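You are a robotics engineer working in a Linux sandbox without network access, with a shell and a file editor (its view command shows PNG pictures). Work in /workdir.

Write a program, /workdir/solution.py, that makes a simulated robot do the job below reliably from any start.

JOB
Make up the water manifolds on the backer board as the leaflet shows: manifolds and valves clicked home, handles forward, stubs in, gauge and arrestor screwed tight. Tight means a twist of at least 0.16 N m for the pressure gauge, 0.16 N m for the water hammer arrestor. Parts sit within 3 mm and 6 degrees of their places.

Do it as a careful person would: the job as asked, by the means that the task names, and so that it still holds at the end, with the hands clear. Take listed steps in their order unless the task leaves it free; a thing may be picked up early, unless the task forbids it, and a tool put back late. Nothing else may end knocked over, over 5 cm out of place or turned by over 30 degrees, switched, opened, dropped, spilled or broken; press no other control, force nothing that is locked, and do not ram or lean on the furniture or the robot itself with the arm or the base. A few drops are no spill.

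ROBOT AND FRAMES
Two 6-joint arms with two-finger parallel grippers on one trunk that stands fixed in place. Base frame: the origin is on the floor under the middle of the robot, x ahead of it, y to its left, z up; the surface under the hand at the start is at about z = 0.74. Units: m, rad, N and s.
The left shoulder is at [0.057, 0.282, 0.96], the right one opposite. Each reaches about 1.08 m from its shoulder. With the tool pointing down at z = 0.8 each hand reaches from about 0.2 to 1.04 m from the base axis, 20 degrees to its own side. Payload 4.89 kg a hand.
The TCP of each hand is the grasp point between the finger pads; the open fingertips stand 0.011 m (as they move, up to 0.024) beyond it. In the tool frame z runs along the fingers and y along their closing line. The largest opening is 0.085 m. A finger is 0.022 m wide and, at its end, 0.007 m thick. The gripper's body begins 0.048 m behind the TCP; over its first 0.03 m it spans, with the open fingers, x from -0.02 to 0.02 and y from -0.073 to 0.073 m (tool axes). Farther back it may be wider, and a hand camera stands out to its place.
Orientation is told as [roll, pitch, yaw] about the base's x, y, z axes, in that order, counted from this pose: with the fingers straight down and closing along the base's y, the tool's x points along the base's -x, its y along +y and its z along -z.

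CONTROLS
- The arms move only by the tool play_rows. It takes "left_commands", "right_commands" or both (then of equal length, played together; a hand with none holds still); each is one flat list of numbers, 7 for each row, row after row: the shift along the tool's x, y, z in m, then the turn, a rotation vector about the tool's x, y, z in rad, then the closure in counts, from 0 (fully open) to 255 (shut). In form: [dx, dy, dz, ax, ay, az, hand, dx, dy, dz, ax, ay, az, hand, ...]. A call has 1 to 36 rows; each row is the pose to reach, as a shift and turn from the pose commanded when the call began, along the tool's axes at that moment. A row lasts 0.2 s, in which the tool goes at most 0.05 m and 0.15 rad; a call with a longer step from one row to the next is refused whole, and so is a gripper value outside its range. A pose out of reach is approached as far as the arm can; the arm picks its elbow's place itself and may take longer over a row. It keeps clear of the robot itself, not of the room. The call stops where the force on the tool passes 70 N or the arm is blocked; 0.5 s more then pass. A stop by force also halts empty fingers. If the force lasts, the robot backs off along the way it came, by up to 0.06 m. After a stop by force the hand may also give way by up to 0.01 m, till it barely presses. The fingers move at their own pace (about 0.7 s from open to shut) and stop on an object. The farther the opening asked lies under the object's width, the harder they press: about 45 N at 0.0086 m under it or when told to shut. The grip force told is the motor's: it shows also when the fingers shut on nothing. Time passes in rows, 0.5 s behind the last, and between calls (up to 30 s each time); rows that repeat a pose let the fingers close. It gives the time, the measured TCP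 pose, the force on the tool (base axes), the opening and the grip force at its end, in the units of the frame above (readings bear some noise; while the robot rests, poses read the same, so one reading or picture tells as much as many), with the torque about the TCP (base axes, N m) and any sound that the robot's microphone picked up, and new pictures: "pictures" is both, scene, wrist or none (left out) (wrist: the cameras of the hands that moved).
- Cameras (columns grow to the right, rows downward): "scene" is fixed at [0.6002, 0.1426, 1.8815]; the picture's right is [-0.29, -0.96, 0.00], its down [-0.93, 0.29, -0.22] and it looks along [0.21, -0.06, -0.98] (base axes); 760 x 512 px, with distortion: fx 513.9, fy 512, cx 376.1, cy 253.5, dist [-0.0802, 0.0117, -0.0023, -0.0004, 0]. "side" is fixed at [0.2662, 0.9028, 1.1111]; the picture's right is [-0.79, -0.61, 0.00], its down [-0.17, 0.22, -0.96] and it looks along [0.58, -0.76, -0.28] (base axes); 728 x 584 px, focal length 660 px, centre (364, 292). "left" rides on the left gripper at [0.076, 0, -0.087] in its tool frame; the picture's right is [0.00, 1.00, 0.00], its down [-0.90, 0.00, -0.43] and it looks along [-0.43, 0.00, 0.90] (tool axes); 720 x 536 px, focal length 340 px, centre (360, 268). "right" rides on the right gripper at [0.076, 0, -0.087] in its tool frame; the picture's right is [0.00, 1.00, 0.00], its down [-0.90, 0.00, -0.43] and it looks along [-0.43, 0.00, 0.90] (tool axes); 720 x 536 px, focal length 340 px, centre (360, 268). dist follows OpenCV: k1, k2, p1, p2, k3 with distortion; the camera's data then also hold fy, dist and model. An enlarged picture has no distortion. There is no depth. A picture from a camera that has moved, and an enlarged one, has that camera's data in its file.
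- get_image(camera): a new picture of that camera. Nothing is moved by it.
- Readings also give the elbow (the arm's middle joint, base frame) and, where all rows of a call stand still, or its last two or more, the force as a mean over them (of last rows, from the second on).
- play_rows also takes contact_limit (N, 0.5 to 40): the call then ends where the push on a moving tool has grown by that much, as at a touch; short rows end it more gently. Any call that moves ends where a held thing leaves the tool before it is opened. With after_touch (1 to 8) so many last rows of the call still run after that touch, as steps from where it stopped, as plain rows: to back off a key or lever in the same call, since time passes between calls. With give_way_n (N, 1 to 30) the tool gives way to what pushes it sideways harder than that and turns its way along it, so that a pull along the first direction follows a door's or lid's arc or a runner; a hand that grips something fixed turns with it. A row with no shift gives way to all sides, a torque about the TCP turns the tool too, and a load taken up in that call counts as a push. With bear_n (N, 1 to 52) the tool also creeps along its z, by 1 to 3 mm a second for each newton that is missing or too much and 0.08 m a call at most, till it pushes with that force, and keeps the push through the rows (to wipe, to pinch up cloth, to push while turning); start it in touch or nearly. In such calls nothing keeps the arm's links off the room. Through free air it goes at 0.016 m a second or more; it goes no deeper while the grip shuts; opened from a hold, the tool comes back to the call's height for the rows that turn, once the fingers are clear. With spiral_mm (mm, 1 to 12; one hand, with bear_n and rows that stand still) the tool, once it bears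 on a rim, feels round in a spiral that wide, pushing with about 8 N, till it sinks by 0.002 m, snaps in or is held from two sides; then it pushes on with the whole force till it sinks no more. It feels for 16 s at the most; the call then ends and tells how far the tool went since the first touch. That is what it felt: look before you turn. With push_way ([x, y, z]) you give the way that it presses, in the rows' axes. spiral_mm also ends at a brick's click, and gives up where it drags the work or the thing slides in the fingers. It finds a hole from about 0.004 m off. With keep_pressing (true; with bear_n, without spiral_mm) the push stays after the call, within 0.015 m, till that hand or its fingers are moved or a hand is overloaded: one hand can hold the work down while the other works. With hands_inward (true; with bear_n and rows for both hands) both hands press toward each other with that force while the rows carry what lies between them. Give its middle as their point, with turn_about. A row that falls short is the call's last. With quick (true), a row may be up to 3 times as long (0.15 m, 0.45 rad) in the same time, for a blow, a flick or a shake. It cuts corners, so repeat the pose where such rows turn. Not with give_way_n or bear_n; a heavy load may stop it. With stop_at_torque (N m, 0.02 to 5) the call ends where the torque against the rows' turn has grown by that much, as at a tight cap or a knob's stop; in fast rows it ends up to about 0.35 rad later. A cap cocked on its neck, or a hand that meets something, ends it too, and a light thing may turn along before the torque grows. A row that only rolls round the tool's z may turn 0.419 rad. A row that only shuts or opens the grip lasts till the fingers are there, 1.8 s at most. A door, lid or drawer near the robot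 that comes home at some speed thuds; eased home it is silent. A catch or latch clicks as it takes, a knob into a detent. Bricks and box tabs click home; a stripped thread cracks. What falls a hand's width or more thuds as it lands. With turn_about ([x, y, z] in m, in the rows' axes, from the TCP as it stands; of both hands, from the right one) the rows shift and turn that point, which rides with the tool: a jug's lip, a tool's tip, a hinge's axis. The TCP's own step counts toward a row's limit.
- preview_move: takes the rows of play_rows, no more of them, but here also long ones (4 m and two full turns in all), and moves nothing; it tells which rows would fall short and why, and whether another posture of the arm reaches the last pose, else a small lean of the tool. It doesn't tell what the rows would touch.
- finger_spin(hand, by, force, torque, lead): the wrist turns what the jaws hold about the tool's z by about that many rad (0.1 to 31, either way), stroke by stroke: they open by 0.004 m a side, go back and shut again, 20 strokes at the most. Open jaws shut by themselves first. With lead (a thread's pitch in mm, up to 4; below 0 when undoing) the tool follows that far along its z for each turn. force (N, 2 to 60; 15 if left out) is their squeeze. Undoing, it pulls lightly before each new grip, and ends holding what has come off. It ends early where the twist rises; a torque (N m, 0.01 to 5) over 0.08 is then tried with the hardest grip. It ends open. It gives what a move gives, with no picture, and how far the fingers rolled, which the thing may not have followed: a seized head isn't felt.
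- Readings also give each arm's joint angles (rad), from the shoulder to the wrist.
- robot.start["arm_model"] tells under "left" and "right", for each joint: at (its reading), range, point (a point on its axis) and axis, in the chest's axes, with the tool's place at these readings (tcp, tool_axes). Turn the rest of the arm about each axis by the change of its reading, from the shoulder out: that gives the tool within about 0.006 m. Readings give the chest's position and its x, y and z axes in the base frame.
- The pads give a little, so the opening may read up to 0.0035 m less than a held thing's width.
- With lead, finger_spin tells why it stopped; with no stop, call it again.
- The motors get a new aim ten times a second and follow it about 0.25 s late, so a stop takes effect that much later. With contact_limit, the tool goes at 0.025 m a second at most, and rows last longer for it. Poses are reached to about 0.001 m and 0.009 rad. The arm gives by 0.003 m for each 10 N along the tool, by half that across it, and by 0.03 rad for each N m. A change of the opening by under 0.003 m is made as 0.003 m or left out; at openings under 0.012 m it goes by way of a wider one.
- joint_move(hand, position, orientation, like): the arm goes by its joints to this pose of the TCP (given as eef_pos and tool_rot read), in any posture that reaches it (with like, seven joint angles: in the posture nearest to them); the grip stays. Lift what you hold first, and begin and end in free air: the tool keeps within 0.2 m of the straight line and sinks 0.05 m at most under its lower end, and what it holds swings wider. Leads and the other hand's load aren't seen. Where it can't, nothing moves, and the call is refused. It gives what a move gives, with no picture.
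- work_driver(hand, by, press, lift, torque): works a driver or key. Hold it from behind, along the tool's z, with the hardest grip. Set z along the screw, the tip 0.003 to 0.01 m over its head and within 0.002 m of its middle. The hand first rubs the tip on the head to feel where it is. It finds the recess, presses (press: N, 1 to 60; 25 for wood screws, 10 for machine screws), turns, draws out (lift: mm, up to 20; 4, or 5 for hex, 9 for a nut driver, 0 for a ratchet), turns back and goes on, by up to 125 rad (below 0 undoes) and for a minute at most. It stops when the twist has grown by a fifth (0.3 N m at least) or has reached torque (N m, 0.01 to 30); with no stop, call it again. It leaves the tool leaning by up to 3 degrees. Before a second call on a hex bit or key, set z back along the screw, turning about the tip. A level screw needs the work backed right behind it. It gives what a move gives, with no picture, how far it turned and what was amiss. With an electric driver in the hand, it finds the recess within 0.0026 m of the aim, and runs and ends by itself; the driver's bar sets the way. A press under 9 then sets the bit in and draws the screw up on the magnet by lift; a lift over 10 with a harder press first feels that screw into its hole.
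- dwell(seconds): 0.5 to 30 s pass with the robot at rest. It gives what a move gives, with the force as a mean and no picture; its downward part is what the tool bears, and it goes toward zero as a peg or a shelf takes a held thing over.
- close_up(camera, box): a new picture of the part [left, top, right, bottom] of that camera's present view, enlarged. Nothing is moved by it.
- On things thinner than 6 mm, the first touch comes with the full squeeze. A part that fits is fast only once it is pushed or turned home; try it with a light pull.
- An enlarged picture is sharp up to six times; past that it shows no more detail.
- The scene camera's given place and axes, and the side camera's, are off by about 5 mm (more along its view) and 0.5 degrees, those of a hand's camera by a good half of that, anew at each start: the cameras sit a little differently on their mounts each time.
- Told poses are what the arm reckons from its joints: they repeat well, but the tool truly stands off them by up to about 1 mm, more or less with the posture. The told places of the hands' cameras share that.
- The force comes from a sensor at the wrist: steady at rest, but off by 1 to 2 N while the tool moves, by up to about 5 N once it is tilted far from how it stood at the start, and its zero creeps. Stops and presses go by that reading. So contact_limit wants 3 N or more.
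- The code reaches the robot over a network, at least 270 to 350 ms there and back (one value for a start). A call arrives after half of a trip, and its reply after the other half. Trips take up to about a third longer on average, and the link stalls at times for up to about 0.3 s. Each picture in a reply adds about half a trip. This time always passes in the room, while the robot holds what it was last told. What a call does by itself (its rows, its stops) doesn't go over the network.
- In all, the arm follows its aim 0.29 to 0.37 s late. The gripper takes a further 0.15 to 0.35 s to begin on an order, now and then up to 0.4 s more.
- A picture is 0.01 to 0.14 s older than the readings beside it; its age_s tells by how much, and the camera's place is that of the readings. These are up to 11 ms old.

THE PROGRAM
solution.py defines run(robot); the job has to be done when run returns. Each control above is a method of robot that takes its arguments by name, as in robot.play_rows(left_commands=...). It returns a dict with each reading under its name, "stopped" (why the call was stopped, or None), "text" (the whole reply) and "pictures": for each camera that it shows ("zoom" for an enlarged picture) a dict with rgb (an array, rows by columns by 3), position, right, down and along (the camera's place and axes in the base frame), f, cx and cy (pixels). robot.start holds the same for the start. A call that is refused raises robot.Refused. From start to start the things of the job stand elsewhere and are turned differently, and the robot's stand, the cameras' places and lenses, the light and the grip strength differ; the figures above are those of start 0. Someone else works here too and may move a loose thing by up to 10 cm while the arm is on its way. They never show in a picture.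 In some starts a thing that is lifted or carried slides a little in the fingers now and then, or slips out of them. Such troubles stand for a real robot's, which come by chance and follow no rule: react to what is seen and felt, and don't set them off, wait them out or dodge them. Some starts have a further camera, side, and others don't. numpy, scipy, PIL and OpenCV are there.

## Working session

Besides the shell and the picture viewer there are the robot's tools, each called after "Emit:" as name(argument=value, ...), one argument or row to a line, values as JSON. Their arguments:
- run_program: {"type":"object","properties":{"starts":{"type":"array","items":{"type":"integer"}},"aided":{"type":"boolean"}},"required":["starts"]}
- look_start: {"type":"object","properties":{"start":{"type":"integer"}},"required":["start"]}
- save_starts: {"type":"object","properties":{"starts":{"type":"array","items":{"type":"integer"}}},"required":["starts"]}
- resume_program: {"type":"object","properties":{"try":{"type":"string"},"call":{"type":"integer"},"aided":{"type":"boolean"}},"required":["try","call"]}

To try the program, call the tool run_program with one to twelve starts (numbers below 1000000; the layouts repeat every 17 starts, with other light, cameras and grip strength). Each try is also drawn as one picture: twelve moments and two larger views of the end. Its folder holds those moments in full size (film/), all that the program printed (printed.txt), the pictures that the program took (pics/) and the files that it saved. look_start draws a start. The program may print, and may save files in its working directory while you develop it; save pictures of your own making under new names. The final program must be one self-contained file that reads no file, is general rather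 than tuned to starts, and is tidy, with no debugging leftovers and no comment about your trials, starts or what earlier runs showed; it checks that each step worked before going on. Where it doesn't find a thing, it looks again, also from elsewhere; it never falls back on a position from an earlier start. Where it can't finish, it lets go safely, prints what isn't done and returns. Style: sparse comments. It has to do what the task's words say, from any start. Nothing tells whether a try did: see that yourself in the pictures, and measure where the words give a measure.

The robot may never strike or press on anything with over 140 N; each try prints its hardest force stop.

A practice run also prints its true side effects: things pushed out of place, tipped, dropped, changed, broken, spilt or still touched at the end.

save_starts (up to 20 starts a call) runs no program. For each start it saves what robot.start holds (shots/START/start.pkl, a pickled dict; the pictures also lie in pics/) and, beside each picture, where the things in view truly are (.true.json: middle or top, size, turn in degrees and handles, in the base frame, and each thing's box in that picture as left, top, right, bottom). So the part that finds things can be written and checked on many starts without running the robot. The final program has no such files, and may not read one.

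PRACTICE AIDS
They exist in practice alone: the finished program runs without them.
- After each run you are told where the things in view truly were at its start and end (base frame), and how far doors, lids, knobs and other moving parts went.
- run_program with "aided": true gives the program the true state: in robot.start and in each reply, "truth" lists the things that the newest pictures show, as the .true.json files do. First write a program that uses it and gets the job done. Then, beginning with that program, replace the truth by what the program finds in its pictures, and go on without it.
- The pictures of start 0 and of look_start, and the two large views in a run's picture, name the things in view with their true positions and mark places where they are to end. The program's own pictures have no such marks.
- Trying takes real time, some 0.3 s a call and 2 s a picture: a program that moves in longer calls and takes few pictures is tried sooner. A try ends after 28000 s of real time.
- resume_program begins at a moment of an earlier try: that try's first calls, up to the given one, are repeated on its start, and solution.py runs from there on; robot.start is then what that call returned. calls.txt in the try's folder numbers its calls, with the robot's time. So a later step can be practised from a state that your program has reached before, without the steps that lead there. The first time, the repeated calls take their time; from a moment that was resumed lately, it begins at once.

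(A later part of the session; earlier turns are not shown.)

```bash
cd /workdir && cat src/d_arm.py src/e_things.py
```

```text
# ---------------------------------------------------------------- one arm

JOINT_LOW = np.array([-1.6, -1.2, 0.2, -0.9, 0.4, -2.88])
JOINT_HIGH = np.array([0.98, 1.8, 2.5, 4.4, np.pi - 0.4, 2.88])
FULL_WIDTH = 0.085
SHUT = 0.0


def paced(path, pace=1.0):
    """Row poses along a fine path, easing in and out."""
    moves = inv(path[:-1]) @ path[1:]
    load = np.maximum(norm(moves[:, :3, 3], axis=1) / 0.046, norm(rotvec(moves), axis=1) / 0.138) / pace
    along = np.r_[0, np.cumsum(load + 1e-9)]
    for count in itertools.count(1):
        k = np.arange(count)
        speed = np.minimum(np.minimum(0.45 * (k + 1), 0.3 * (count - k)), 1)
        if speed.sum() >= along[-1]:
            break
    place = np.interp(np.cumsum(speed) / speed.sum() * along[-1], along, np.arange(len(path)))
    index = np.minimum(place.astype(int), len(path) - 2)
    return [between(path[i], path[i + 1], p - i) for i, p in zip(index, place)]


class Arm:
    def __init__(self, robot, name):
        self.robot, self.name, self.side = robot, name, 1 if name == 'left' else -1
        model = robot.start['arm_model'][name]
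        points, axes = np.array(model['point']), np.array(model['axis'])
        self.base = points[0] + np.round(robot.start['chest position'], 3)
        self.upper, self.fore = (norm(np.cross(points[b] - points[a], axes[1])) for a, b in ((1, 3), (3, 4)))
        self.offset, self.wrist = abs((points[5] - points[0]) @ axes[1]), abs((points[6] - points[5]) @ axes[5])
        self.hand = abs((model['tcp'] - points[5]) @ axes[6])
        self.home = shift([0.33, self.side * 0.3, 1.11]) @ DOWN
        self.heard, self.popped = '', False
        self.note(robot.start)
        self.opening = FULL_WIDTH
        self.picture = robot.start['pictures'][name]
        self.camera_places = [inv(self.tool) @ camera_pose(self.picture)]
        self.mount = np.eye(4)
        self.held, self.in_hand = None, None

    def note(self, reply):
        self.reply = reply
        self.heard += str(reply.get('heard', ''))
        self.popped |= 'pop' in str(reply.get('heard', ''))
        axes = Rotation.from_euler('xyz', reply[self.name + '_tool_rot']).as_matrix()
        self.tool = pose(axes, reply[self.name + '_eef_pos']) @ DOWN
        self.width = reply[self.name + '_width']
        self.force = np.array(reply.get(self.name + '_mean force', reply[self.name + '_wrist_force']))

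    @property
    def told_camera(self):
        places = np.array(self.camera_places)
        return pose(Rotation.from_matrix(places[:, :3, :3]).mean().as_matrix(), places[:, :3, 3].mean(0))

    @property
    def camera(self):
        """The hand camera's place in the tool frame."""
        return self.told_camera @ self.mount

    def joints(self, T):
        """Joint angles for tool poses in the working posture, and whether they are within reach."""
        centre = T[..., :3, 3] - self.hand * T[..., :3, 2] - self.base
        out = np.maximum(np.hypot(centre[..., 0], centre[..., 1]), 2 * self.offset)
        heading = np.arctan2(centre[..., 1], centre[..., 0]) + self.side * np.arcsin(self.offset / out)
        local = turn(EZ, -heading) @ T
        pitch = np.arctan2(-local[..., 0, 2], -local[..., 2, 2])
        roll = np.arcsin(np.clip(local[..., 1, 2], -1, 1))
        r = np.sqrt(out ** 2 - self.offset ** 2) - self.wrist * np.cos(pitch)
        h = centre[..., 2] + self.wrist * np.sin(pitch)
        bend = np.clip((r * r + h * h - self.upper ** 2 - self.fore ** 2) / (2 * self.upper * self.fore), -1, 1)
        elbow = np.arccos(bend)
        lift = np.arctan2(r, h) - np.arctan2(self.fore * np.sin(elbow), self.upper + self.fore * bend)
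        rest = turn(EX, -roll) @ turn(EY, -pitch) @ local @ DOWN
        q = np.stack([-self.side * heading, lift, elbow, lift + elbow - pitch, np.pi / 2 + self.side * roll,
                      self.side * np.arctan2(rest[..., 1, 0], rest[..., 0, 0])], axis=-1)
        return q, ((q > JOINT_LOW) & (q < JOINT_HIGH)).all(-1)

    def links(self, q):
        """The tool's pose and the middles of the elbow and the three wrist joints."""
        q = np.moveaxis(q, -1, 0)
        upper = shift(self.base) @ turn(EZ, -self.side * q[0]) @ turn(EY, q[1])
        elbow = upper @ shift(self.upper * EZ) @ turn(EY, q[2])
        first = elbow @ shift(self.fore * EZ) @ turn(EY, -q[3])
        second = first @ shift(-self.side * self.offset * EY)
        third = second @ shift(self.wrist * EX) @ turn(EX, self.side * (q[4] - np.pi / 2))
        tool = third @ turn(EZ, self.side * q[5]) @ DOWN @ shift(self.hand * EZ)
        return tool, [joint[..., :3, 3] for joint in (elbow, first, second, third)]

    def leaned(self, T, angle):
        """Tool poses leaned about the TCP so that the wrist comes nearer."""
        outward = unit((T[..., :3, 3] - self.base) * [1, 1, 0])
        return pose((spin(np.cross(outward, EZ) * angle) @ T)[..., :3, :3], T[..., :3, 3])

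    def within_reach(self, T):
        poses = self.leaned(T, np.arange(0, 13, 2)[:, None] * DEG)
        return poses[self.joints(poses)[1].argmax()]

    def path(self, start, end, straight):
        """Tool poses from start to end, turning as the joints would."""
        a, b = self.joints(np.array([start, end]))[0]
        count = int(abs(b - a).sum() / 0.03) + 2
        tools = self.links(np.linspace(a, b, count))[0]
        if straight:
            tools[:, :3, 3] = np.linspace(start[:3, 3], end[:3, 3], count)
        tools[0], tools[-1] = start, end
        return tools

    def call(self, control, **arguments):
        """Runs one control; gives the reason for a stop, if any."""
        try:
            self.note(control(**arguments))
        except self.robot.Refused as refusal:
            raise Setback(f'a move was refused: {refusal}')
        return self.reply['stopped']

    def play(self, poses, opening=None, **options):
        if opening is not None:
            self.opening = opening
        closure = int(np.clip(round(255 * (1 - self.opening / FULL_WIDTH)), 0, 255))
        start = self.tool
        for k in range(0, len(poses), 36):
            steps = inv(start) @ np.array(poses[k:k + 36])
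            rows = np.c_[steps[:, :3, 3], rotvec(steps), np.full(len(steps), closure)]
            stopped = self.call(self.robot.play_rows, **{self.name + '_commands': rows.ravel().tolist()}, **options)
            if self.held and 'left the tool' in str(stopped):
                self.call(self.robot.play_rows, **{self.name + '_commands': [0, 0, 0, 0, 0, 0, closure] * 5})
            if self.held and self.width < 5 * MM:
                part, self.held = self.held, None
                part.left_at(self.tool @ self.in_hand)
                raise Lost(part, 'slipped out')
            if stopped:
                return stopped
            start = start @ steps[-1]

    def glide(self, goal, pace=1.0, **options):
        goal = self.within_reach(goal)
        return self.play(paced(between(self.tool, goal, np.linspace(0, 1, 9)), pace) + [goal], **options)

    def creep(self, offset, limit=4):
        """Moves slowly until it touches something."""
        count = int(norm(offset) / (1.3 * MM)) + 1
        return self.play(shift(np.outer(np.arange(1, count + 1) / count, offset)) @ self.tool, contact_limit=limit)

    def bear(self, force, rows=10, **options):
        way = -self.tool[2, :3]
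        self.play([self.tool] * rows, bear_n=force, push_way=way.tolist(), **options)

    def unload(self, idle):
        """Takes back the push that the arm still has on the work."""
        for _ in range(4):
            push, along = self.force - idle, self.tool[:3, 2]
            if norm(push) < 4.5:
                break
            self.play([shift(0.16 * MM * (push + (push @ along) * along)) @ self.tool] * 2)

    def grip(self, opening):
        self.play([self.tool], opening)
        self.play([self.tool])


# ---------------------------------------------------------------- the things on the bench

BENCH_WIDTH, BLOCK_TOP, STUB_HEIGHT = 1.235, 36 * MM, 57 * MM
HOLES = np.array([(x, y, 0) for x in (-55, 0, 55) for y in (-27.5, 27.5)]) * MM
UPRIGHT, LYING = np.eye(4), turn(EY, -90 * DEG)
RESTING = np.r_[1.5 * DEG, 1.5 * DEG, 10 * DEG, 8 * MM, 8 * MM, 1 * MM]
ANYHOW = np.r_[[10 * DEG] * 3, [8 * MM] * 3]
ON_BOARD = np.r_[0.3 * DEG, 0.3 * DEG, 2 * DEG, 4 * MM, 4 * MM, 1 * MM]
FOUND, LIKELY, SURE = 0.52, 0.62, 0.72
Hold = collections.namedtuple('Hold', 'at width cost frame rolls firm', defaults=(0, UPRIGHT, 24, True))


class Kind:
    """A sort of thing: its shape, how it lies as a rule and after a fall, and where it can be gripped."""

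    def __init__(self, name, shape, stuff, rests=(UPRIGHT,), falls=(), holds=(), sort=None):
        self.name, self.shape, self.stuff, self.holds, self.sort = name, shape, stuff, holds, sort
        self.round = sort in ('screw', 'stub')
        self.twins = (UPRIGHT, DOWN) if sort in ('valve', 'stub') else (UPRIGHT,)
        self.rests, self.falls = ([self.rested(R) for R in poses] for poses in (rests, falls))

    def rested(self, T):
        """The same attitude, resting on the plane z = 0 over the origin."""
        T = pose(T[:3, :3], np.zeros(3)) @ shift(-self.shape.middle)
        return shift(-apply(T, self.shape.corners)[:, 2].min() * EZ) @ T

    def nearest(self, T, like):
        """Of the poses that come to the same as T, the one most like the given one."""
        T = max((T @ twin for twin in self.twins), key=lambda U: np.sum(U[:3, :3] * like[:3, :3]))
        R = inv(T) @ like
        return T @ turn(EZ, self.round * np.arctan2(R[1, 0] - R[0, 1], R[0, 0] + R[1, 1]))

    def guesses(self, stuffs, rest, floor, area):
        """Resting poses that put the thing's telling colour on a spot of that colour."""
        shape = self.shape
        yaws = np.arange(0, 2 * np.pi, np.clip(7 * MM / shape.radius, 3 * DEG, 15 * DEG))
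        pitch = max(7 * MM, shape.radius / 20)
        if self.round and abs(rest[2, 2]) > 0.99:
            yaws, pitch = yaws[:1], 2.5 * MM
        upward = np.where(shape.skin_stuff == self.stuff, shape.skin_normal @ rest[2, :3], -2)
        own = apply(rest, shape.skin[upward > upward.max() - 0.4])
        own = own[own[:, 2] > own[:, 2].max() - 12 * MM]
        anchor = own[norm(own - own.mean(0), axis=1).argmin()]
        spots = stuffs.spots(self.stuff, floor + anchor[2], pitch, area)
        return (shift(spots)[:, None] @ turn(EZ, yaws) @ shift(-anchor) @ rest).reshape(-1, 4, 4)

    def search(self, view, floor, area, count=1, known=(), terrain=None):
        """Up to `count` things of this kind as (pose, sureness). With a terrain they may have fallen on it."""
        shape = self.shape
        stuffs = StuffMap(view, np.r_[np.mean(area, axis=0), floor], known, np.clip(shape.radius / 30, 1 * MM, 3 * MM))
        ways = itertools.product(self.rests + self.falls * bool(terrain), np.arange(4 if terrain else 1) * 17.5 * MM)
        poses = []
        for rest, height in ways:
            batch = self.guesses(stuffs, rest, floor + height, area)
            if terrain and len(batch):
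                room = terrain.room(terrain.fine, apply(batch, shape.skin[:40]))
                batch = batch[(room < 10 * MM) & ((room > -12 * MM) | (height == 0))]
            if len(batch) > 3000:
                batch = batch[np.argsort(-stuffs.score(shape, batch, 12))[:max(3000, len(batch) // 20)]]
            poses.append(batch)
        poses = np.concatenate(poses)
        return self.best(poses, view, stuffs, count, known, bool(terrain)) if len(poses) else []

    def best(self, poses, view, stuffs, count, known, fallen):
        shape, found = self.shape, []
        scores, middles = stuffs.score(shape, poses, 60), apply(poses, shape.middle)
        spread = np.r_[np.array([fallen, fallen, 1]) * 5 * MM / shape.radius, 4 * MM, 4 * MM, 0]
        for tries in range(count + 8):
            if scores.max() < 0.1 or sum(sure > SURE for _, sure in found) >= count and tries > count:
                break
            here, tried = norm((middles - middles[scores.argmax()])[:, :2], axis=1) < 30 * MM, []
            while len(tried) < 4 and (scores * here).max() > 0.05:
                T = poses[(scores * here).argmax()]
                alike = np.max([np.einsum('nij,ij->n', poses[:, :3, :3], (T @ twin)[:3, :3]) for twin in self.twins], 0)
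                scores[here & (alike > 2.3)] = 0
                T = polish(shape, T, [stuffs], spread, 4, 50)[0]
                tried.append(self.refine(T, [view], ANYHOW if fallen else RESTING, known, True))
            scores[here] = 0
            T, sure = max(tried, key=lambda pair: pair[1])
            sure *= 0.6 + 0.4 * ramp(in_sight(shape, T, view, known)[1], 0.2, 0.6)
            rivals = [pair for pair in found if norm(apply(T, shape.middle) - apply(pair[0], shape.middle)) < 0.025]
            if sure > max([FOUND] + [other for _, other in rivals]):
                found = [pair for pair in found if not any(pair is rival for rival in rivals)] + [(T, sure)]
        return sorted(found, key=lambda pair: -pair[1])[:count]

    def fitted(self, T, views, spread, blockers=(), reaches=(5, 3, 1.8, 1, 0.8)):
        """The fitted pose and how sure that is, from 0 to 1."""
        T, support = fit(self.shape, T, views, spread, blockers, reaches)
        return T, np.sqrt(support * colour_match(self.shape, T, views, blockers))

    def refine(self, T, views, spread, blockers=(), loose=False):
        """The best fit over the turns of a hexagon. A loose valve's handle may be on any side."""
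        turns = turn(EZ, np.arange(3 if self.sort == 'screw' else 1) * 20 * DEG)
        tried = [self.fitted(T @ R, views, spread, blockers) for R in turns]
        if self.sort == 'valve' and loose and FOUND / 2 < tried[0][1] < SURE + 0.08:
            T = tried[0][0]
            turned = [about(T[:3, 3], turn(EZ, np.pi)) @ T, *T @ turn(EZ, np.arange(1, 18) * 20 * DEG)]
            T = max(turned, key=lambda U: colour_match(self.shape, U, views, blockers))
            T, sure = self.fitted(T, views, spread, blockers)
            tried.append((T, sure - 0.03))
        return max(tried, key=lambda pair: pair[1])

    def relocate(self, T, views, spread, blockers=(), loose=False):
        """Like refine, but reaches farther where the first fit is poor."""
        best = self.refine(T, views, spread, blockers, loose)
        if best[1] < SURE + 0.1:
            maps = [StuffMap(view, apply(T, self.shape.middle), blockers) for view in views]
            reach = np.r_[np.minimum(spread[:3], 7 * MM / self.shape.radius), spread[3:]]
            other = self.refine(polish(self.shape, T, maps, reach)[0], views, spread, blockers, loose)
            best = other if other[1] > best[1] + 0.02 else best
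        return best


class Thing:
    def __init__(self, kind):
        self.kind, self.shape, self.name = kind, kind.shape, kind.name
        self.T = self.place = self.columns = self.handled = None
        self.pushed_from = []

    def left_at(self, T):
        self.T = self.handled = T

    def seen_at(self, T):
        """Takes a sighting over. Of two like ends, the top is the one that it was; parts are laid out with x up."""
        if self.handled is not None:
            T = self.kind.nearest(T, self.handled)
        elif T[2, 0] < -0.5:
            T = T @ self.kind.twins[-1]
        if self.kind.round and abs(T[2, 2]) < 0.95:
            T = T @ turn(EZ, np.arctan2(T[2, 1], T[2, 0]))
        self.T, self.handled = T, None if self.handled is None else T

    @property
    def middle(self):
        return apply(self.T, self.shape.middle)

    @property
    def body(self):
        return self.shape, self.T


def make_kinds():
    """All kinds, the easiest to recognise first."""
    def lying(rolls, slopes):
        return [turn(EY, slope * DEG) @ LYING @ turn(EZ, roll * DEG) for roll in rolls for slope in slopes]

    colours, sides = ((BLUE, 'cold'), (RED, 'hot')), turn(EX, np.array([-90, 90]) * DEG)
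    kinds = {'board': Kind('backer board', board_shape(), BLUE),
             'leaflet': Kind('leaflet', leaflet_shape(), WOOD),
             'block': Kind('stub block', Shape([(box((-86, 86), (-56, 56), (0, 36)), WOOD)], 8), WOOD)}
    for colour, word in colours:
        middle = LENGTH[colour] / 2 - 5
        holds = [Hold((middle + x, 0, 15), 26, abs(x) / 50, rolls=2) for x in (0, -25, 25)]
        holds += [Hold((middle + x, 0, 13), 26, 0.5, side, 2) for side in sides for x in (-28, 28)]
        holds.append(Hold((middle, 0, 47), 16, 1.5))
        kinds['manifold', colour] = Kind(word + ' manifold', manifold_shape(colour), colour, [UPRIGHT, *sides],
                                         turn(EX, np.array([-120, -55, 55, 120]) * DEG), holds, 'manifold')
    for colour, word in colours:
        holds = [Hold((0, 0, 21), 25, 0, turn(EZ, 22.5 * DEG), 8), Hold((0, 0, 21), 26.3, 0.2, firm=False),
                 Hold((0, 0, -21), 26.3, 0.2, DOWN, firm=False), Hold((0, 0, 0), 26.3, 2, rolls=12, firm=False),
                 *(Hold((0, 0, 0), 64, 3, side, 2, False) for side in sides)]
        kinds['valve', colour] = Kind(word + ' valve', valve_shape(colour), colour, [UPRIGHT, *lying([8], [0])],
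                                      lying([35, 62, 90], [0]) + lying([8, -35, -75], [-26, 26]), holds, 'valve')
    holds = [Hold((0, 0, 50), 28), Hold((0, 0, 32), 28, 0.15), Hold((0, 0, 68), 28, 0.6),
             Hold((0, 0, 7), 23, 3, DOWN, firm=False)]
    kinds['arrestor'] = Kind('water hammer arrestor', arrestor_shape(), COPPER, [UPRIGHT, LYING],
                             [DOWN, *lying([0], [-22, 22])], holds, 'screw')
    kinds['gauge'] = Kind('pressure gauge', gauge_shape(), WHITE, falls=lying([0], [55]),
                          holds=[Hold((0, 0, 32), 43), Hold((0, 0, 7), 23, 3, firm=False)], sort='screw')
    kinds['fallen gauge'] = Kind('pressure gauge', gauge_shape(), BRASS, [LYING, DOWN], lying([0], [-25, 25]),
                                 sort='screw')
    for colour, word in colours:
        places = ((28, 0, 24), (42, 2, 24), (35, 2, 2), (21, 1, 2), (14, 1, 2), (7, 1, 2), (0, 1, 2))
        holds = [Hold((0, 0, z * end[2, 2]), 16, cost, end, rolls, z == 28)
                 for end in (UPRIGHT, DOWN) for z, cost, rolls in places]
        kinds['stub', colour] = Kind(word + ' stub', stub_shape(colour), colour, [UPRIGHT, LYING],
                                     lying([0], [20, 45]), holds, 'stub')
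        kinds['stub top', colour] = Kind(word + ' stub', stub_shape(colour, -21), colour, sort='stub')
    return kinds


def grid(xs, ys, z):
    x, y = np.meshgrid(xs, ys, indexing='ij')
    return np.stack([x, y, np.full(x.shape, z)], axis=-1)


def bench_tint(views, top, bodies):
    """The bench top's colour in these views of one camera."""
    points, colours = grid(np.arange(0.6, 1.0, 0.006), np.arange(-0.5, 0.55, 0.006), top).reshape(-1, 3), []
    for view in views:
        seen = points[view.holds(view.project(points))]
        colours += [view.colours(view.project(seen[None]))[0][~view.hidden(seen, bodies)]] if len(seen) else []
    colours = np.vstack([*colours, np.zeros((0, 3))])
    return np.median(colours if len(colours) > 50 else views[0].levels[3].reshape(-1, 3), axis=0)


def find_edges(view, top):
    """The bench's front, right and left edges."""
    def rise(points):
        uv = view.project(points)
        rgb = np.log(view.colours(uv, view.level(points[0, 0], 4 * MM)) + 4)
        warm = np.ma.masked_array(2 * (rgb[..., 0] - rgb[..., 2]) + rgb[..., 1], ~view.holds(uv))
        steps = np.ma.median(np.clip(warm[6:] - warm[:-6], -0.8, 0.8), axis=1).filled(0)
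        return np.pad(ndimage.uniform_filter1d(steps, 5), 3)
    xs, ys = np.arange(0.3, 0.72, 0.003), np.arange(-0.8, -0.42, 0.003)
    front = xs[rise(grid(xs, np.arange(-0.48, 0.48, 0.01), top)).argmax()]
    ends = [rise(grid(np.arange(0.04, 0.45, 0.01) + front, ys + d, top).swapaxes(0, 1)) for d in (0, BENCH_WIDTH)]
    right = ys[(ends[0] - ends[1]).argmax()]
    return front, right, right + BENCH_WIDTH


def find_leaflet(view, top, known):
    """Matches the pattern of the leaflet's drawings and blank margins."""
    def sheet_points(patches):
        rng = np.random.default_rng(0)
        points = [rng.uniform((u0, v0, 0), (u1, v1, 0), (int(np.sqrt((u1 - u0) * (v1 - v0)) / 3), 3))
                  for u0, u1, v0, v1 in patches]
        return apply(LEAFLET_LEAN, np.vstack(points) * MM)
    stuffs = StuffMap(view, np.array([1.0, 0, top]), size=3 * MM)
    grey = view.levels[int(np.log2(stuffs.scale))][..., 1] + 1
    paper = cv2.morphologyEx(grey, cv2.MORPH_CLOSE, np.ones((35, 35)))
    stuffs.map[..., BLACK] = cv2.blur(ramp(grey / paper, 0.8, 0.5), (3, 3))
    for shape, T in known:
        stuffs.blank(stuffs.open, apply(T, shape.corners))
    ink, blank = sheet_points(LEAFLET_INK), sheet_points(LEAFLET_BLANK)

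    def score(poses):
        (dark, seen), (soiled, clear) = (stuffs.read(apply(poses, points), BLACK) for points in (ink, blank))
        return np.where(seen, dark, 0.35).mean(-1) - np.where(clear, soiled, 0.15).mean(-1)

    best, span = shift([1.0, 0, top]) @ turn(EZ, -90 * DEG), np.array([0.3, 0.3, 30 * DEG])
    for count in (41, 11, 11):
        steps = np.linspace(-1, 1, count)
        places = shift(grid(steps * span[0], steps * span[1], 0).reshape(-1, 3))
        poses = np.array([places @ best @ turn(EZ, yaw) for yaw in np.linspace(-1, 1, 11) * span[2]])
        scores = np.array([score(row) for row in poses])
        best, span = poses.reshape(-1, 4, 4)[scores.argmax()], span * [4 / count, 4 / count, 0.3]
    return best if scores.max() > 0.25 else None
```

```bash
cd /workdir && cat src/f_terrain.py src/g_bench.py
```

```text
# ---------------------------------------------------------------- obstacles

ARM_RADIUS = 0.078


class Terrain:
    """Heights of everything on the bench, with growing margins: fine, coarse, ample and wide (for the arm)."""
    CELL, LOW, CELLS = 2 * MM, np.array([0.1, -0.9]), (700, 900)

    def __init__(self, things, top, wall, cramped=False):
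        self.wall = wall
        self.fine = np.full(self.CELLS, top + 1 * MM, np.float32)
        for thing in things:
            for cells, heights in self.columns(thing):
                self.fine[cells] = np.maximum(self.fine[cells], heights)
        self.coarse = self.widened(self.fine, 1) if cramped else self.widened(self.fine, 4) + 5 * MM
        self.ample = self.widened(self.fine, 9) + 16 * MM

    def wide(self):
        spread = norm(grid(*[np.arange(-9, 10) * 4 * self.CELL] * 2, 0), axis=-1)
        ball = np.where(spread < ARM_RADIUS, np.sqrt(abs(ARM_RADIUS ** 2 - spread ** 2)), -1)
        heights = ndimage.grey_dilation(self.widened(self.fine, 2)[2::4, 2::4], structure=ball)
        return heights.repeat(4, 0).repeat(4, 1)

    @staticmethod
    def widened(heights, cells):
        return cv2.dilate(heights, np.ones((2 * cells + 1,) * 2, np.uint8))

    def columns(self, thing):
        if thing.columns is None or thing.columns[0] is not thing.T:
            patches = []
            for corners, planes in zip(thing.shape.solids, thing.shape.planes):
                corners, planes = apply(thing.T, corners)[:, :2], planes @ inv(thing.T)
                low, high = self.cell(corners.min(0) - 4 * MM), self.cell(corners.max(0) + 4 * MM) + 1
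                points = grid(*(self.LOW[k] + self.CELL * np.arange(low[k], high[k]) for k in (0, 1)), 0)
                margin = (2.5 - 1.5 * abs(planes[:, 2])) * MM
                up = np.where(abs(planes[:, 2]) < 1e-4, 1e-4, planes[:, 2])
                z = (margin - points @ planes[:, :3].T - planes[:, 3]) / up
                roof, floor = z[..., up > 0].min(-1), z[..., up < 0].max(-1)
                patches.append((np.s_[low[0]:high[0], low[1]:high[1]], np.where(roof > floor, roof, 0)))
            thing.columns = thing.T, patches
        return thing.columns[1]

    def cell(self, xy):
        return np.clip(((xy - self.LOW) / self.CELL + 0.5).astype(int), 0, np.array(self.CELLS) - 1)

    def height(self, heights, points):
        cell = self.cell(points[..., :2])
        return heights[cell[..., 0], cell[..., 1]]

    def room(self, heights, points):
        """The least clearance of each set of points."""
        return np.minimum(points[..., 2] - self.height(heights, points), points[..., 1] - self.wall).min(-1)


@functools.cache
def gripper_points(width):
    """Points on the pads, on the linkage behind them and on the rest of the hand."""
    shape = gripper_shape(width)
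    points = np.vstack([shape.corners, shape.skin, shape.edge_at])
    tip = fingertip(width * MM)

    def thinned(points, pitch):
        return points[np.sort(np.unique((points / pitch).round(), axis=0, return_index=True)[1])]
    near = np.vstack([points[points[:, 2] > tip - 0.001], points[points[:, 2] > tip - 0.036]])
    return thinned(near, 4.5 * MM), thinned(points[points[:, 2] <= tip - 0.036], 16 * MM)


def segment_distance(points, a, b):
    way = (b - a)[..., None, :]
    along = np.clip(((points - a[..., None, :]) * way).sum(-1) / (way * way).sum(-1), 0, 1)
    return norm(points - a[..., None, :] - along[..., None] * way, axis=-1).min(-1)


def arm_room(arm, tools, terrain, give=0.0):
    """Clearance of wrist and forearm from the room and from the robot itself; and what is in reach."""
    q, reachable = arm.joints(tools)
    elbow, first, second, third = arm.links(q)[1]
    aside = second - first
    forearm = [elbow + share * (first - elbow) for share in np.arange(0, 1, 0.125)]
    wrist = [first - 0.15 * aside, first + 0.5 * aside, second, (second + third) / 2, third]
    balls = np.stack([elbow + aside, elbow + 0.5 * aside, *forearm, *wrist], axis=-2)
    hand = apply(tools, np.array([[0, 0, 0], [0, 0.06, -0.05], [0, -0.06, -0.05], [0.08, 0, -0.1], [0, 0, -0.13]]))
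    everything = np.concatenate([balls[..., -len(wrist):, :], hand], axis=-2)
    parked = apply(arm.home, np.array([[0, 0, -0.02], [0, 0, -0.27]])) * [1, -1, 1]
    trunk = np.maximum(everything[..., 0] - 0.29, everything[..., 2] - 1.12).min(-1)
    own = np.min([trunk, segment_distance(hand, elbow, first) - 0.085, segment_distance(everything, *parked) - 0.17], 0)
    room = np.minimum(terrain.room(terrain.wide, balls), balls[..., 1].min(-1) - terrain.wall - 0.06)
    return np.minimum(room, own + give), reachable


def hand_room(tools, opening, terrain):
    """Clearance of the gripper at work, with the fingers allowed close to things."""
    pads, body = gripper_points(round(opening / MM))
    return np.minimum(terrain.room(terrain.fine, apply(tools, pads)), terrain.room(terrain.coarse, apply(tools, body)))


# ---------------------------------------------------------------- what is where, and getting about

# Ways round obstacles: how far up, how far back towards the shoulder, and whether the tool is set upright.
DETOURS = ((0, 0, 0), (0.03, 0, 0), (0.06, 0, 0), (0.1, 0.02, 0), (0.04, 0.1, 0), (0.15, 0.08, 0), (0.1, 0.2, 0),
           (0.25, 0.25, 0), (0.05, 0, 1), (0.12, 0.03, 1), (0.2, 0.15, 1))


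class Seat:
    """Where a part belongs, in the board's frame, and the seat of the part that it goes on."""

    def __init__(self, kind, colour, x, z, host=None):
        self.kind, self.host, self.part = kind, host, None
        self.fast, self.done, self.suspect, self.patience = False, False, False, 36
        self.place = shift(np.array([INLET_END + x, ROW[colour], CLIP_FLOOR + z]) * MM)


def make_seats(kinds):
    """All seats, in the leaflet's order."""
    manifolds = {colour: Seat(kinds['manifold', colour], colour, 0, 0) for colour in (BLUE, RED)}
    screws = [Seat(kinds[key], colour, LENGTH[colour] - 30, BOSS_TOP + 1, manifolds[colour])
              for key, colour in (('arrestor', RED), ('gauge', BLUE))]
    outlets = [(colour, x) for colour in manifolds for x in OUTLETS[colour]]
    valves = [Seat(kinds['valve', colour], colour, x, 67, manifolds[colour]) for colour, x in outlets]
    stubs = [Seat(kinds['stub', colour], colour, x, 123, valve) for (colour, x), valve in zip(outlets, valves)]
    return [*manifolds.values(), *screws, *valves, *stubs]


class Bench:
    def __init__(self, robot):
        self.robot, self.top = robot, 0.74
        self.arms = [Arm(robot, 'left'), Arm(robot, 'right')]
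        self.kinds = make_kinds()
        self.board, self.leaflet, self.block = (Thing(self.kinds[key]) for key in ('board', 'leaflet', 'block'))
        self.seats = make_seats(self.kinds)
        self.parts = [Thing(seat.kind) for seat in self.seats]
        self.front, self.right, self.left = 0.4, -0.7, 0.7
        self.tints, self.scene_mount = {}, np.eye(4)
        self.bad_spots, self.failures, self.cramped = [], [], False

    def things(self, *without):
        held = [arm.held for arm in self.arms]
        return [thing for thing in (self.board, self.leaflet, self.block, *self.parts)
                if thing.T is not None and thing not in without and thing not in held]

    def loose(self):
        return [part for part in self.parts if part.place is None]

    def mounted(self):
        return [part for part in self.parts if part.place is not None]

    def missing(self):
        return [part for part in self.loose() if part.T is None]

    def open_seats(self, kind):
        return [self.board.T @ seat.place for seat in self.seats if seat.kind is kind and seat.part is None
                and self.board.T is not None and (seat.host is None or seat.host.part)]

    def bodies(self, *without):
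        return [thing.body for thing in self.things(*without)]

    def terrain(self, *without):
        return Terrain(self.things(*without), self.top, self.right - 0.055, self.cramped)

    def levelled(self, T):
        return shift([T[0, 3], T[1, 3], self.top]) @ turn(EZ, np.arctan2(T[1, 0], T[0, 0]))

    def move_board(self, T):
        self.board.T = self.levelled(T)
        for part in self.mounted():
            part.T = self.board.T @ part.place

    def free_room(self, arm, tools, terrain, heights, width):
        """Clearance of the arm and of what it carries; and what is in reach."""
        points = np.vstack(gripper_points(round(width / MM)))
        room, reachable = arm_room(arm, tools, terrain, 0.012)
        if arm.held:
            shape = arm.held.shape
            points = np.vstack([points, apply(arm.in_hand, np.vstack([shape.skin[:250], shape.corners[::5]]))])
        return np.minimum(room, terrain.room(heights, apply(tools, points))), reachable

    def route(self, arm, goal, width):
        """The legs of a free way to the goal, as low and as direct as may be. A load stays over the bench."""
        terrain, ends = self.terrain(), np.array([arm.tool, goal])
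        brink = min(self.front + 0.05, *ends[:, 0, 3]) - 0.01 if arm.held else 0

        def detour(T, up, back, upright):
            T = about(T[:3, 3], swing(T[:3, 2], -EZ)) @ T if upright else T
            for more in (0, 0.02, 0.05, 0.1) * (up > 0):
                via = arm.within_reach(shift(up * EZ - (back + more) * unit((T[:3, 3] - arm.base) * [1, 1, 0])) @ T)
                if arm.joints(via)[1]:
                    return via
            return T

        @functools.cache
        def leg(a, b, margin):
            heights = getattr(terrain, margin)
            least = np.minimum(self.free_room(arm, ends, terrain, heights, width)[0] - 1.5 * MM, 0)
            for straight in (True, False):
                path = arm.path(vias[a], vias[b], straight)
                near = norm(path[:, None, :3, 3] - ends[:, :3, 3], axis=2)
                room, reachable = self.free_room(arm, path, terrain, heights, width)
                reachable = (reachable | (near < 0.02).any(1)) & (path[:, 0, 3] > brink)
                if reachable.all() and (room >= ((near < 0.045) * least).min(1)).all():
                    return [path]
            return None

        vias = {(k, way): detour(ends[k], *way) for k in (0, 1) for way in DETOURS}
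        for margin in ('ample', 'coarse'):
            for one, two in sorted(itertools.product(DETOURS, repeat=2), key=np.sum):
                stops = list(dict.fromkeys([(0, DETOURS[0]), (0, one), (1, two), (1, DETOURS[0])]))
                if all(leg(a, b, margin) for a, b in zip(stops, stops[1:])):
                    return [leg(a, b, margin)[0] for a, b in zip(stops, stops[1:])]
        raise Blocked(f'there is no free way for the {arm.name} hand')

    def travel(self, arm, goal, opening=None):
        if goal is not arm.home:
            self.park(self.arms[arm is self.arms[0]])
        goal = arm.within_reach(goal)
        for _ in range(3):
            legs = self.route(arm, goal, max(arm.width, opening or 0))
            stopped = arm.play([row for path in legs for row in paced(path, 0.7 if arm.held else 1)] + [goal], opening)
            far, turned = gap(arm.tool, goal)
            if stopped or far < 8 * MM and turned < 3 * DEG:
                break
        if far > 8 * MM or turned > 3 * DEG:
            raise Blocked(f'the {arm.name} hand did not get there ({stopped})')

    def back_out(self, arm):
        way = unit(unit((arm.home - arm.tool)[:3, 3]) + EZ) if arm.tool[2, 3] > self.top + 0.2 else EZ
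        arm.glide(shift(0.04 * way) @ arm.tool, contact_limit=8)

    def park(self, arm):
        for _ in range(7):
            if gap(arm.tool, arm.home)[0] < 0.02:
                return
            try:
                return self.travel(arm, arm.home)
            except Blocked:
                self.back_out(arm)
        raise Setback(f'the {arm.name} hand cannot get clear')


# ---------------------------------------------------------------- looking

class Lookout(Bench):
    def enlarge(self, camera, picture, points, aim=np.eye(4)):
        """An enlarged picture around these points, given how the camera has moved since `picture`."""
        local = apply(inv(aim @ camera_pose(picture)), points)
        local[:, 2] = np.maximum(local[:, 2], 0.02)
        lens = np.array([[picture['f'], 0, picture['cx']], [0, picture.get('fy', picture['f']), picture['cy']], EZ])
        uv = cv2.projectPoints(local, np.zeros(3), np.zeros(3), lens, picture.get('dist', np.zeros(5)))[0][:, 0]
        size = np.array(picture['rgb'].shape[1::-1])
        uv = np.clip(uv, 0, size)
        half = size / 2 * np.clip((np.ptp(uv, axis=0) / size).max(), 1 / 5, 1)
        middle = np.clip((uv.min(0) + uv.max(0)) / 2, half, size - half)
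        corners = np.r_[middle - half, middle + half].round().astype(int).tolist()
        return self.robot.close_up(camera=camera, box=corners)['pictures']['zoom']

    def hand_view(self, arm, points, margin=0.015):
        points = (np.asarray(points)[:, None] + margin * np.vstack([np.eye(3), -np.eye(3)])).reshape(-1, 3)
        picture = self.enlarge(arm.name, arm.picture, points, arm.tool @ arm.camera @ inv(camera_pose(arm.picture)))
        view = View(picture, self.tints.get(arm.name), arm.mount)
        arm.camera_places.append(inv(arm.tool) @ view.told)
        arm.tool = view.told @ inv(arm.told_camera)
        view.blockers = [(gripper_shape(round(arm.width / MM)), arm.tool)]
        if view.tint is None:
            view.tint = bench_tint([view], self.top, self.bodies())
        return view

    def scene_view(self):
        """The whole bench from the scene camera, in enlarged tiles, with both hands out of the way."""
        for arm in self.arms:
            self.park(arm)
        whole = self.robot.start['pictures']['scene']
        xs, ys = np.linspace(0.4, 1.15, 3), np.linspace(-0.72, 0.75, 5)
        tiles = [grid(xs[i:i + 2] + [-0.02, 0.02], ys[j:j + 2] + [-0.02, 0.02], self.top).reshape(-1, 3)
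                 for i in range(2) for j in range(4)]
        bench = grid([0.35, 1.45], [-0.82, 0.82], self.top).reshape(-1, 3)
        local = apply(inv(camera_pose(whole)), bench)
        picture = stitched([self.enlarge('scene', whole, points) for points in (bench, *tiles)],
                           local[:, :2] / local[:, 2:], 1100)
        view = View(picture, None, self.scene_mount)
        view.tint = bench_tint([view], self.top, self.bodies())
        view.blockers = [(gripper_shape(round(arm.width / MM)), arm.tool) for arm in self.arms]
        return view

    def go_and_look(self, arm, target, distance, heading=0, tilt=0):
        """Brings the hand's camera to look at a point; heading and tilt are wishes, counted from the arm's own."""
        headings, tilts, scales = (a.ravel() for a in np.meshgrid(
            np.arange(-180, 180, 15) * DEG, np.arange(-30, 61, 15) * DEG, [1, 1.25, 1.6]))
        tools = turn(EZ, headings) @ turn(EY, -tilts) @ DOWN
        aim = apply(arm.camera, np.outer(scales * distance, unit([0, -0.13, 1])))
        tools[:, :3, 3] = target - np.einsum('nij,nj->ni', tools[:, :3, :3], aim)
        terrain = self.terrain()
        room, reachable = self.free_room(arm, tools, terrain, terrain.ample, FULL_WIDTH)
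        off = np.angle(np.exp(1j * (headings - np.arctan2(*(target - arm.base)[1::-1]) + arm.side * heading)))
        cost = np.where(reachable & (room > 0.01), abs(off) + abs(tilts - tilt) + scales, np.inf)
        if cost.min() == np.inf:
            raise Setback(f'the {arm.name} hand finds no place to look from')
        self.travel(arm, tools[cost.argmin()], FULL_WIDTH)

    def calibrate(self, arm):
        """Finds how the hand's camera really sits, from several views of the board. Gives the board's pose."""
        board, views = self.board, []
        for heading, tilt in np.array([(0, 20), (70, -10), (0, -20), (-70, 10), (-140, -15)]) * DEG:
            self.go_and_look(arm, board.middle + 0.05 * arm.side * EY, 0.3, heading, tilt)
            views.append(self.hand_view(arm, apply(board.T, board.shape.corners)))
        tint, others = bench_tint(views, self.top, self.bodies()), self.bodies(board)
        for view in views:
            view.tint = tint
        T = board.kind.relocate(board.T, views[1:3], RESTING, others)[0]
        T, mount = fit_mount(board.shape, self.levelled(T), views, arm.mount, others)
        agreement = [board.kind.refine(T, [view], RESTING / 20, others)[1] for view in views]
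        log('calibrate', arm.name, T[:3, 3] * 1e3, mount[:3, 3] * 1e3, rotvec(mount) / DEG, np.array(agreement))
        if np.sort(agreement)[1] < FOUND:
            raise Lost(board)
        arm.mount, self.tints[arm.name] = mount, tint
        return self.levelled(T)

    def get_bearings(self):
        """Calibrates both hand cameras, then the scene camera against them."""
        seen = self.board.T
        for arm in self.arms:
            if arm.name not in self.tints:
                T = self.calibrate(arm)
                for thing in self.things():
                    thing.T = T @ inv(seen) @ thing.T
                scene = camera_pose(self.robot.start['pictures']['scene'])
                self.scene_mount, seen = inv(scene) @ T @ inv(seen) @ scene @ self.scene_mount, T

    def bench_area(self):
        return np.array([[self.front - 0.02, self.right - 0.02], [self.front + 0.75, self.left + 0.02]])

    def area_round(self, point, radius):
        return np.clip(point[:2] + np.array([[-radius], [radius]]), *self.bench_area())

    def assembly(self, mounted):
        """The board with these parts on it, as one kind of thing."""
        solids = list(zip(self.board.shape.solids, self.board.shape.stuff))
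        solids += [(apply(part.place, corners), stuff) for part in mounted
                   for corners, stuff in zip(part.shape.solids, part.shape.stuff)]
        return Kind(self.board.name, Shape(solids, 6), BLUE) if mounted else self.board.kind

    def find_board(self, view, area):
        mounted = self.mounted()
        for T, _ in self.assembly(mounted).search(view, self.top, area, 1, self.bodies(self.board, *mounted)):
            self.move_board(T)
            return True
        return False

    def check_board(self, arm):
        """Corrects the board's pose from a wide view; tells whether it was made out."""
        manifolds = [part for part in self.mounted() if part.kind.sort == 'manifold']
        view = self.hand_view(arm, apply(self.board.T, self.board.shape.corners))
        if arm.held:
            view.blockers.append((arm.held.shape, arm.tool @ arm.in_hand))
        T, sure = self.assembly(manifolds).relocate(self.board.T, [view], ON_BOARD, self.bodies(self.board, *manifolds))
        log('host', 'assembly', sure, (T - self.board.T)[:3, 3] * 1e3, rotvec(T @ inv(self.board.T)) / DEG, view=view, body=(self.assembly(manifolds).shape, T))
        if sure > FOUND:
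            self.move_board(T)
        return sure > FOUND

    def settled(self, shape, T, sure, view, bodies):
        """A thing that is seen just over the bench top lies on it; one that is seen deep in something is doubtful."""
        low, ray = apply(T, shape.corners)[:, 2].min() - self.top, T[:3, 3] - view.eye
        T = shift(-ray * low / ray[2]) @ T if low < 6 * MM else T
        depth = -min([low] + [other.distance(apply(inv(U) @ T, shape.skin[:100])).min() for other, U in bodies])
        return T, sure - 0.15 * ramp(depth, 6 * MM, 16 * MM)

    def find_parts(self, kind, count, view, area, fallen, known):
        """Up to `count` loose parts of a kind as (pose, sureness)."""
        ways, bodies = [(kind, self.top, None)], [thing.body for thing in known]
        if kind.sort == 'stub':
            ways = [(self.kinds['stub top', kind.stuff], self.top + BLOCK_TOP, None)] + ways * fallen
        found = []
        if fallen:
            terrain = Terrain(known, self.top, -np.inf)
            ways.append((kind, self.top, terrain))
            ways += [(self.kinds['fallen gauge'], self.top, terrain)] * (kind is self.kinds['gauge'])
            found = [kind.relocate(T, [view], ANYHOW, bodies) for T in self.open_seats(kind)]
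            found = [(T, sure - 0.1) for T, sure in found if sure > SURE]
        for way, floor, terrain in ways:
            found += [self.settled(way.shape, T, sure - 0.05 * bool(terrain), view, bodies)
                      for T, sure in way.search(view, floor, area, count, bodies, terrain)]
        best = []
        for T, sure in sorted(found, key=lambda pair: -pair[1]):
            if all(norm(apply(T, kind.shape.middle) - apply(U, kind.shape.middle)) > 0.025 for U, _ in best):
                best.append((T, sure))
        return best[:count]

    def spot(self, view, area, fallen, least):
        """Looks for the missing parts in one view; gives the places of doubtful sightings."""
        if self.leaflet.T is None:
            self.leaflet.T = find_leaflet(view, self.top, self.bodies())
        doubts = []
        for kind in self.kinds.values():
            wanted = [part for part in self.missing() if part.kind is kind]
            found = self.find_parts(kind, len(wanted), view, area, fallen, self.things()) if wanted else []
            log('spot', kind.name, len(wanted), *[(T[:3, 3] * 1e3, sure) for T, sure in found]) if wanted else 0
            for T, sure in found:
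                if sure > least:
                    wanted.sort(key=lambda part: 0.2 if part.handled is None else gap(part.handled, T)[0])
                    wanted.pop(0).seen_at(T)
                else:
                    doubts.append(apply(T, kind.shape.middle))
        self.place_block()
        return doubts

    def place_block(self):
        """Puts the block's holes under the stubs that stand in it."""
        stubs = [part for part in self.loose() if part.T is not None and part.kind.sort == 'stub'
                 and abs(part.T[2, 2]) > 0.96 and part.handled is None]
        if len(stubs) >= 2:
            at = np.array([part.middle * [1, 1, 0] for part in stubs])
            yaws = turn(EZ, np.arange(90) * 2 * DEG)
            poses = (shift(at)[:, None, None] @ yaws[:, None] @ shift(-HOLES)).reshape(-1, 4, 4)
            miss = norm(apply(poses, HOLES)[:, :, None] - at, axis=-1).min(1).clip(0, 0.02).sum(1)
            if self.block.T is not None:
                miss += 0.1 * norm(poses[:, :2, 3] - self.block.T[:2, 3], axis=1)
            self.block.T = self.levelled(poses[miss.argmin()])
            holes = apply(self.block.T, HOLES + STUB_HEIGHT * EZ)
            for part in stubs:
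                off = norm(holes - part.middle, axis=1)
                if 5 * MM < off.min() < 20 * MM:
                    part.T = shift(holes[off.argmin()])

    def look_about(self, hints):
        """Hand camera views with their areas: first of the hinted places, then all over the bench."""
        stations = grid(self.front + np.array([0.12, 0.4]), np.linspace(self.left - 0.15, self.right + 0.15, 5), 0)
        stations = list(stations.swapaxes(0, 1).reshape(-1, 3))
        for points, heading, tilt in ((hints, 0, 15), (hints, 90, 0), (stations, 0, 15), (stations, 90, 0)):
            for point in points:
                point = np.r_[point[:2], self.top]
                for arm in self.arms[::1 if point[1] > 0 else -1]:
                    try:
                        self.go_and_look(arm, point, 0.33, heading * DEG, tilt * DEG)
                    except Setback:
                        continue
                    yield self.hand_view(arm, [point], 0.3), self.area_round(point, 0.25)
                    break

    def survey(self, lost=()):
        """Checks what is known against the scene camera and looks for the rest, with the hands if need be."""
        view, first = self.scene_view(), self.board.T is None
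        if first:
            self.front, self.right, self.left = find_edges(view, self.top)
        lost = list(lost)
        for thing in (self.board, *self.loose()):
            if thing.T is not None and thing not in lost:
                T, sure = thing.kind.refine(thing.T, [view], RESTING, self.bodies(thing, *lost))
                lost += [thing] * bool(sure < FOUND - 0.1 or gap(T, thing.T)[0] > 10 * MM)
        hints = [thing.middle for thing in lost if thing.T is not None]
        for part in set(lost) & set(self.loose()):
            part.T = None
        located = not (first or self.board in lost) or self.find_board(view, self.bench_area())
        doubts = self.spot(view, self.bench_area(), False, LIKELY if first else SURE)
        if not first:
            doubts = self.spot(view, self.bench_area(), True, SURE)
        log('survey', [thing.name for thing in lost], [thing.name for thing in self.missing()], view=view, bodies=self.bodies(self.leaflet))
        if not located and not any(self.find_board(*sight) for sight in self.look_about(hints)):
            raise Stuck('the backer board is not found')
        self.get_bearings()
        if self.missing():
            for view, area in self.look_about(doubts + hints):
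                self.spot(view, area, True, LIKELY)
                log('sweep', area.mean(0), [thing.name for thing in self.missing()], view=view, bodies=self.bodies(self.leaflet))
                if not self.missing():
                    break
```

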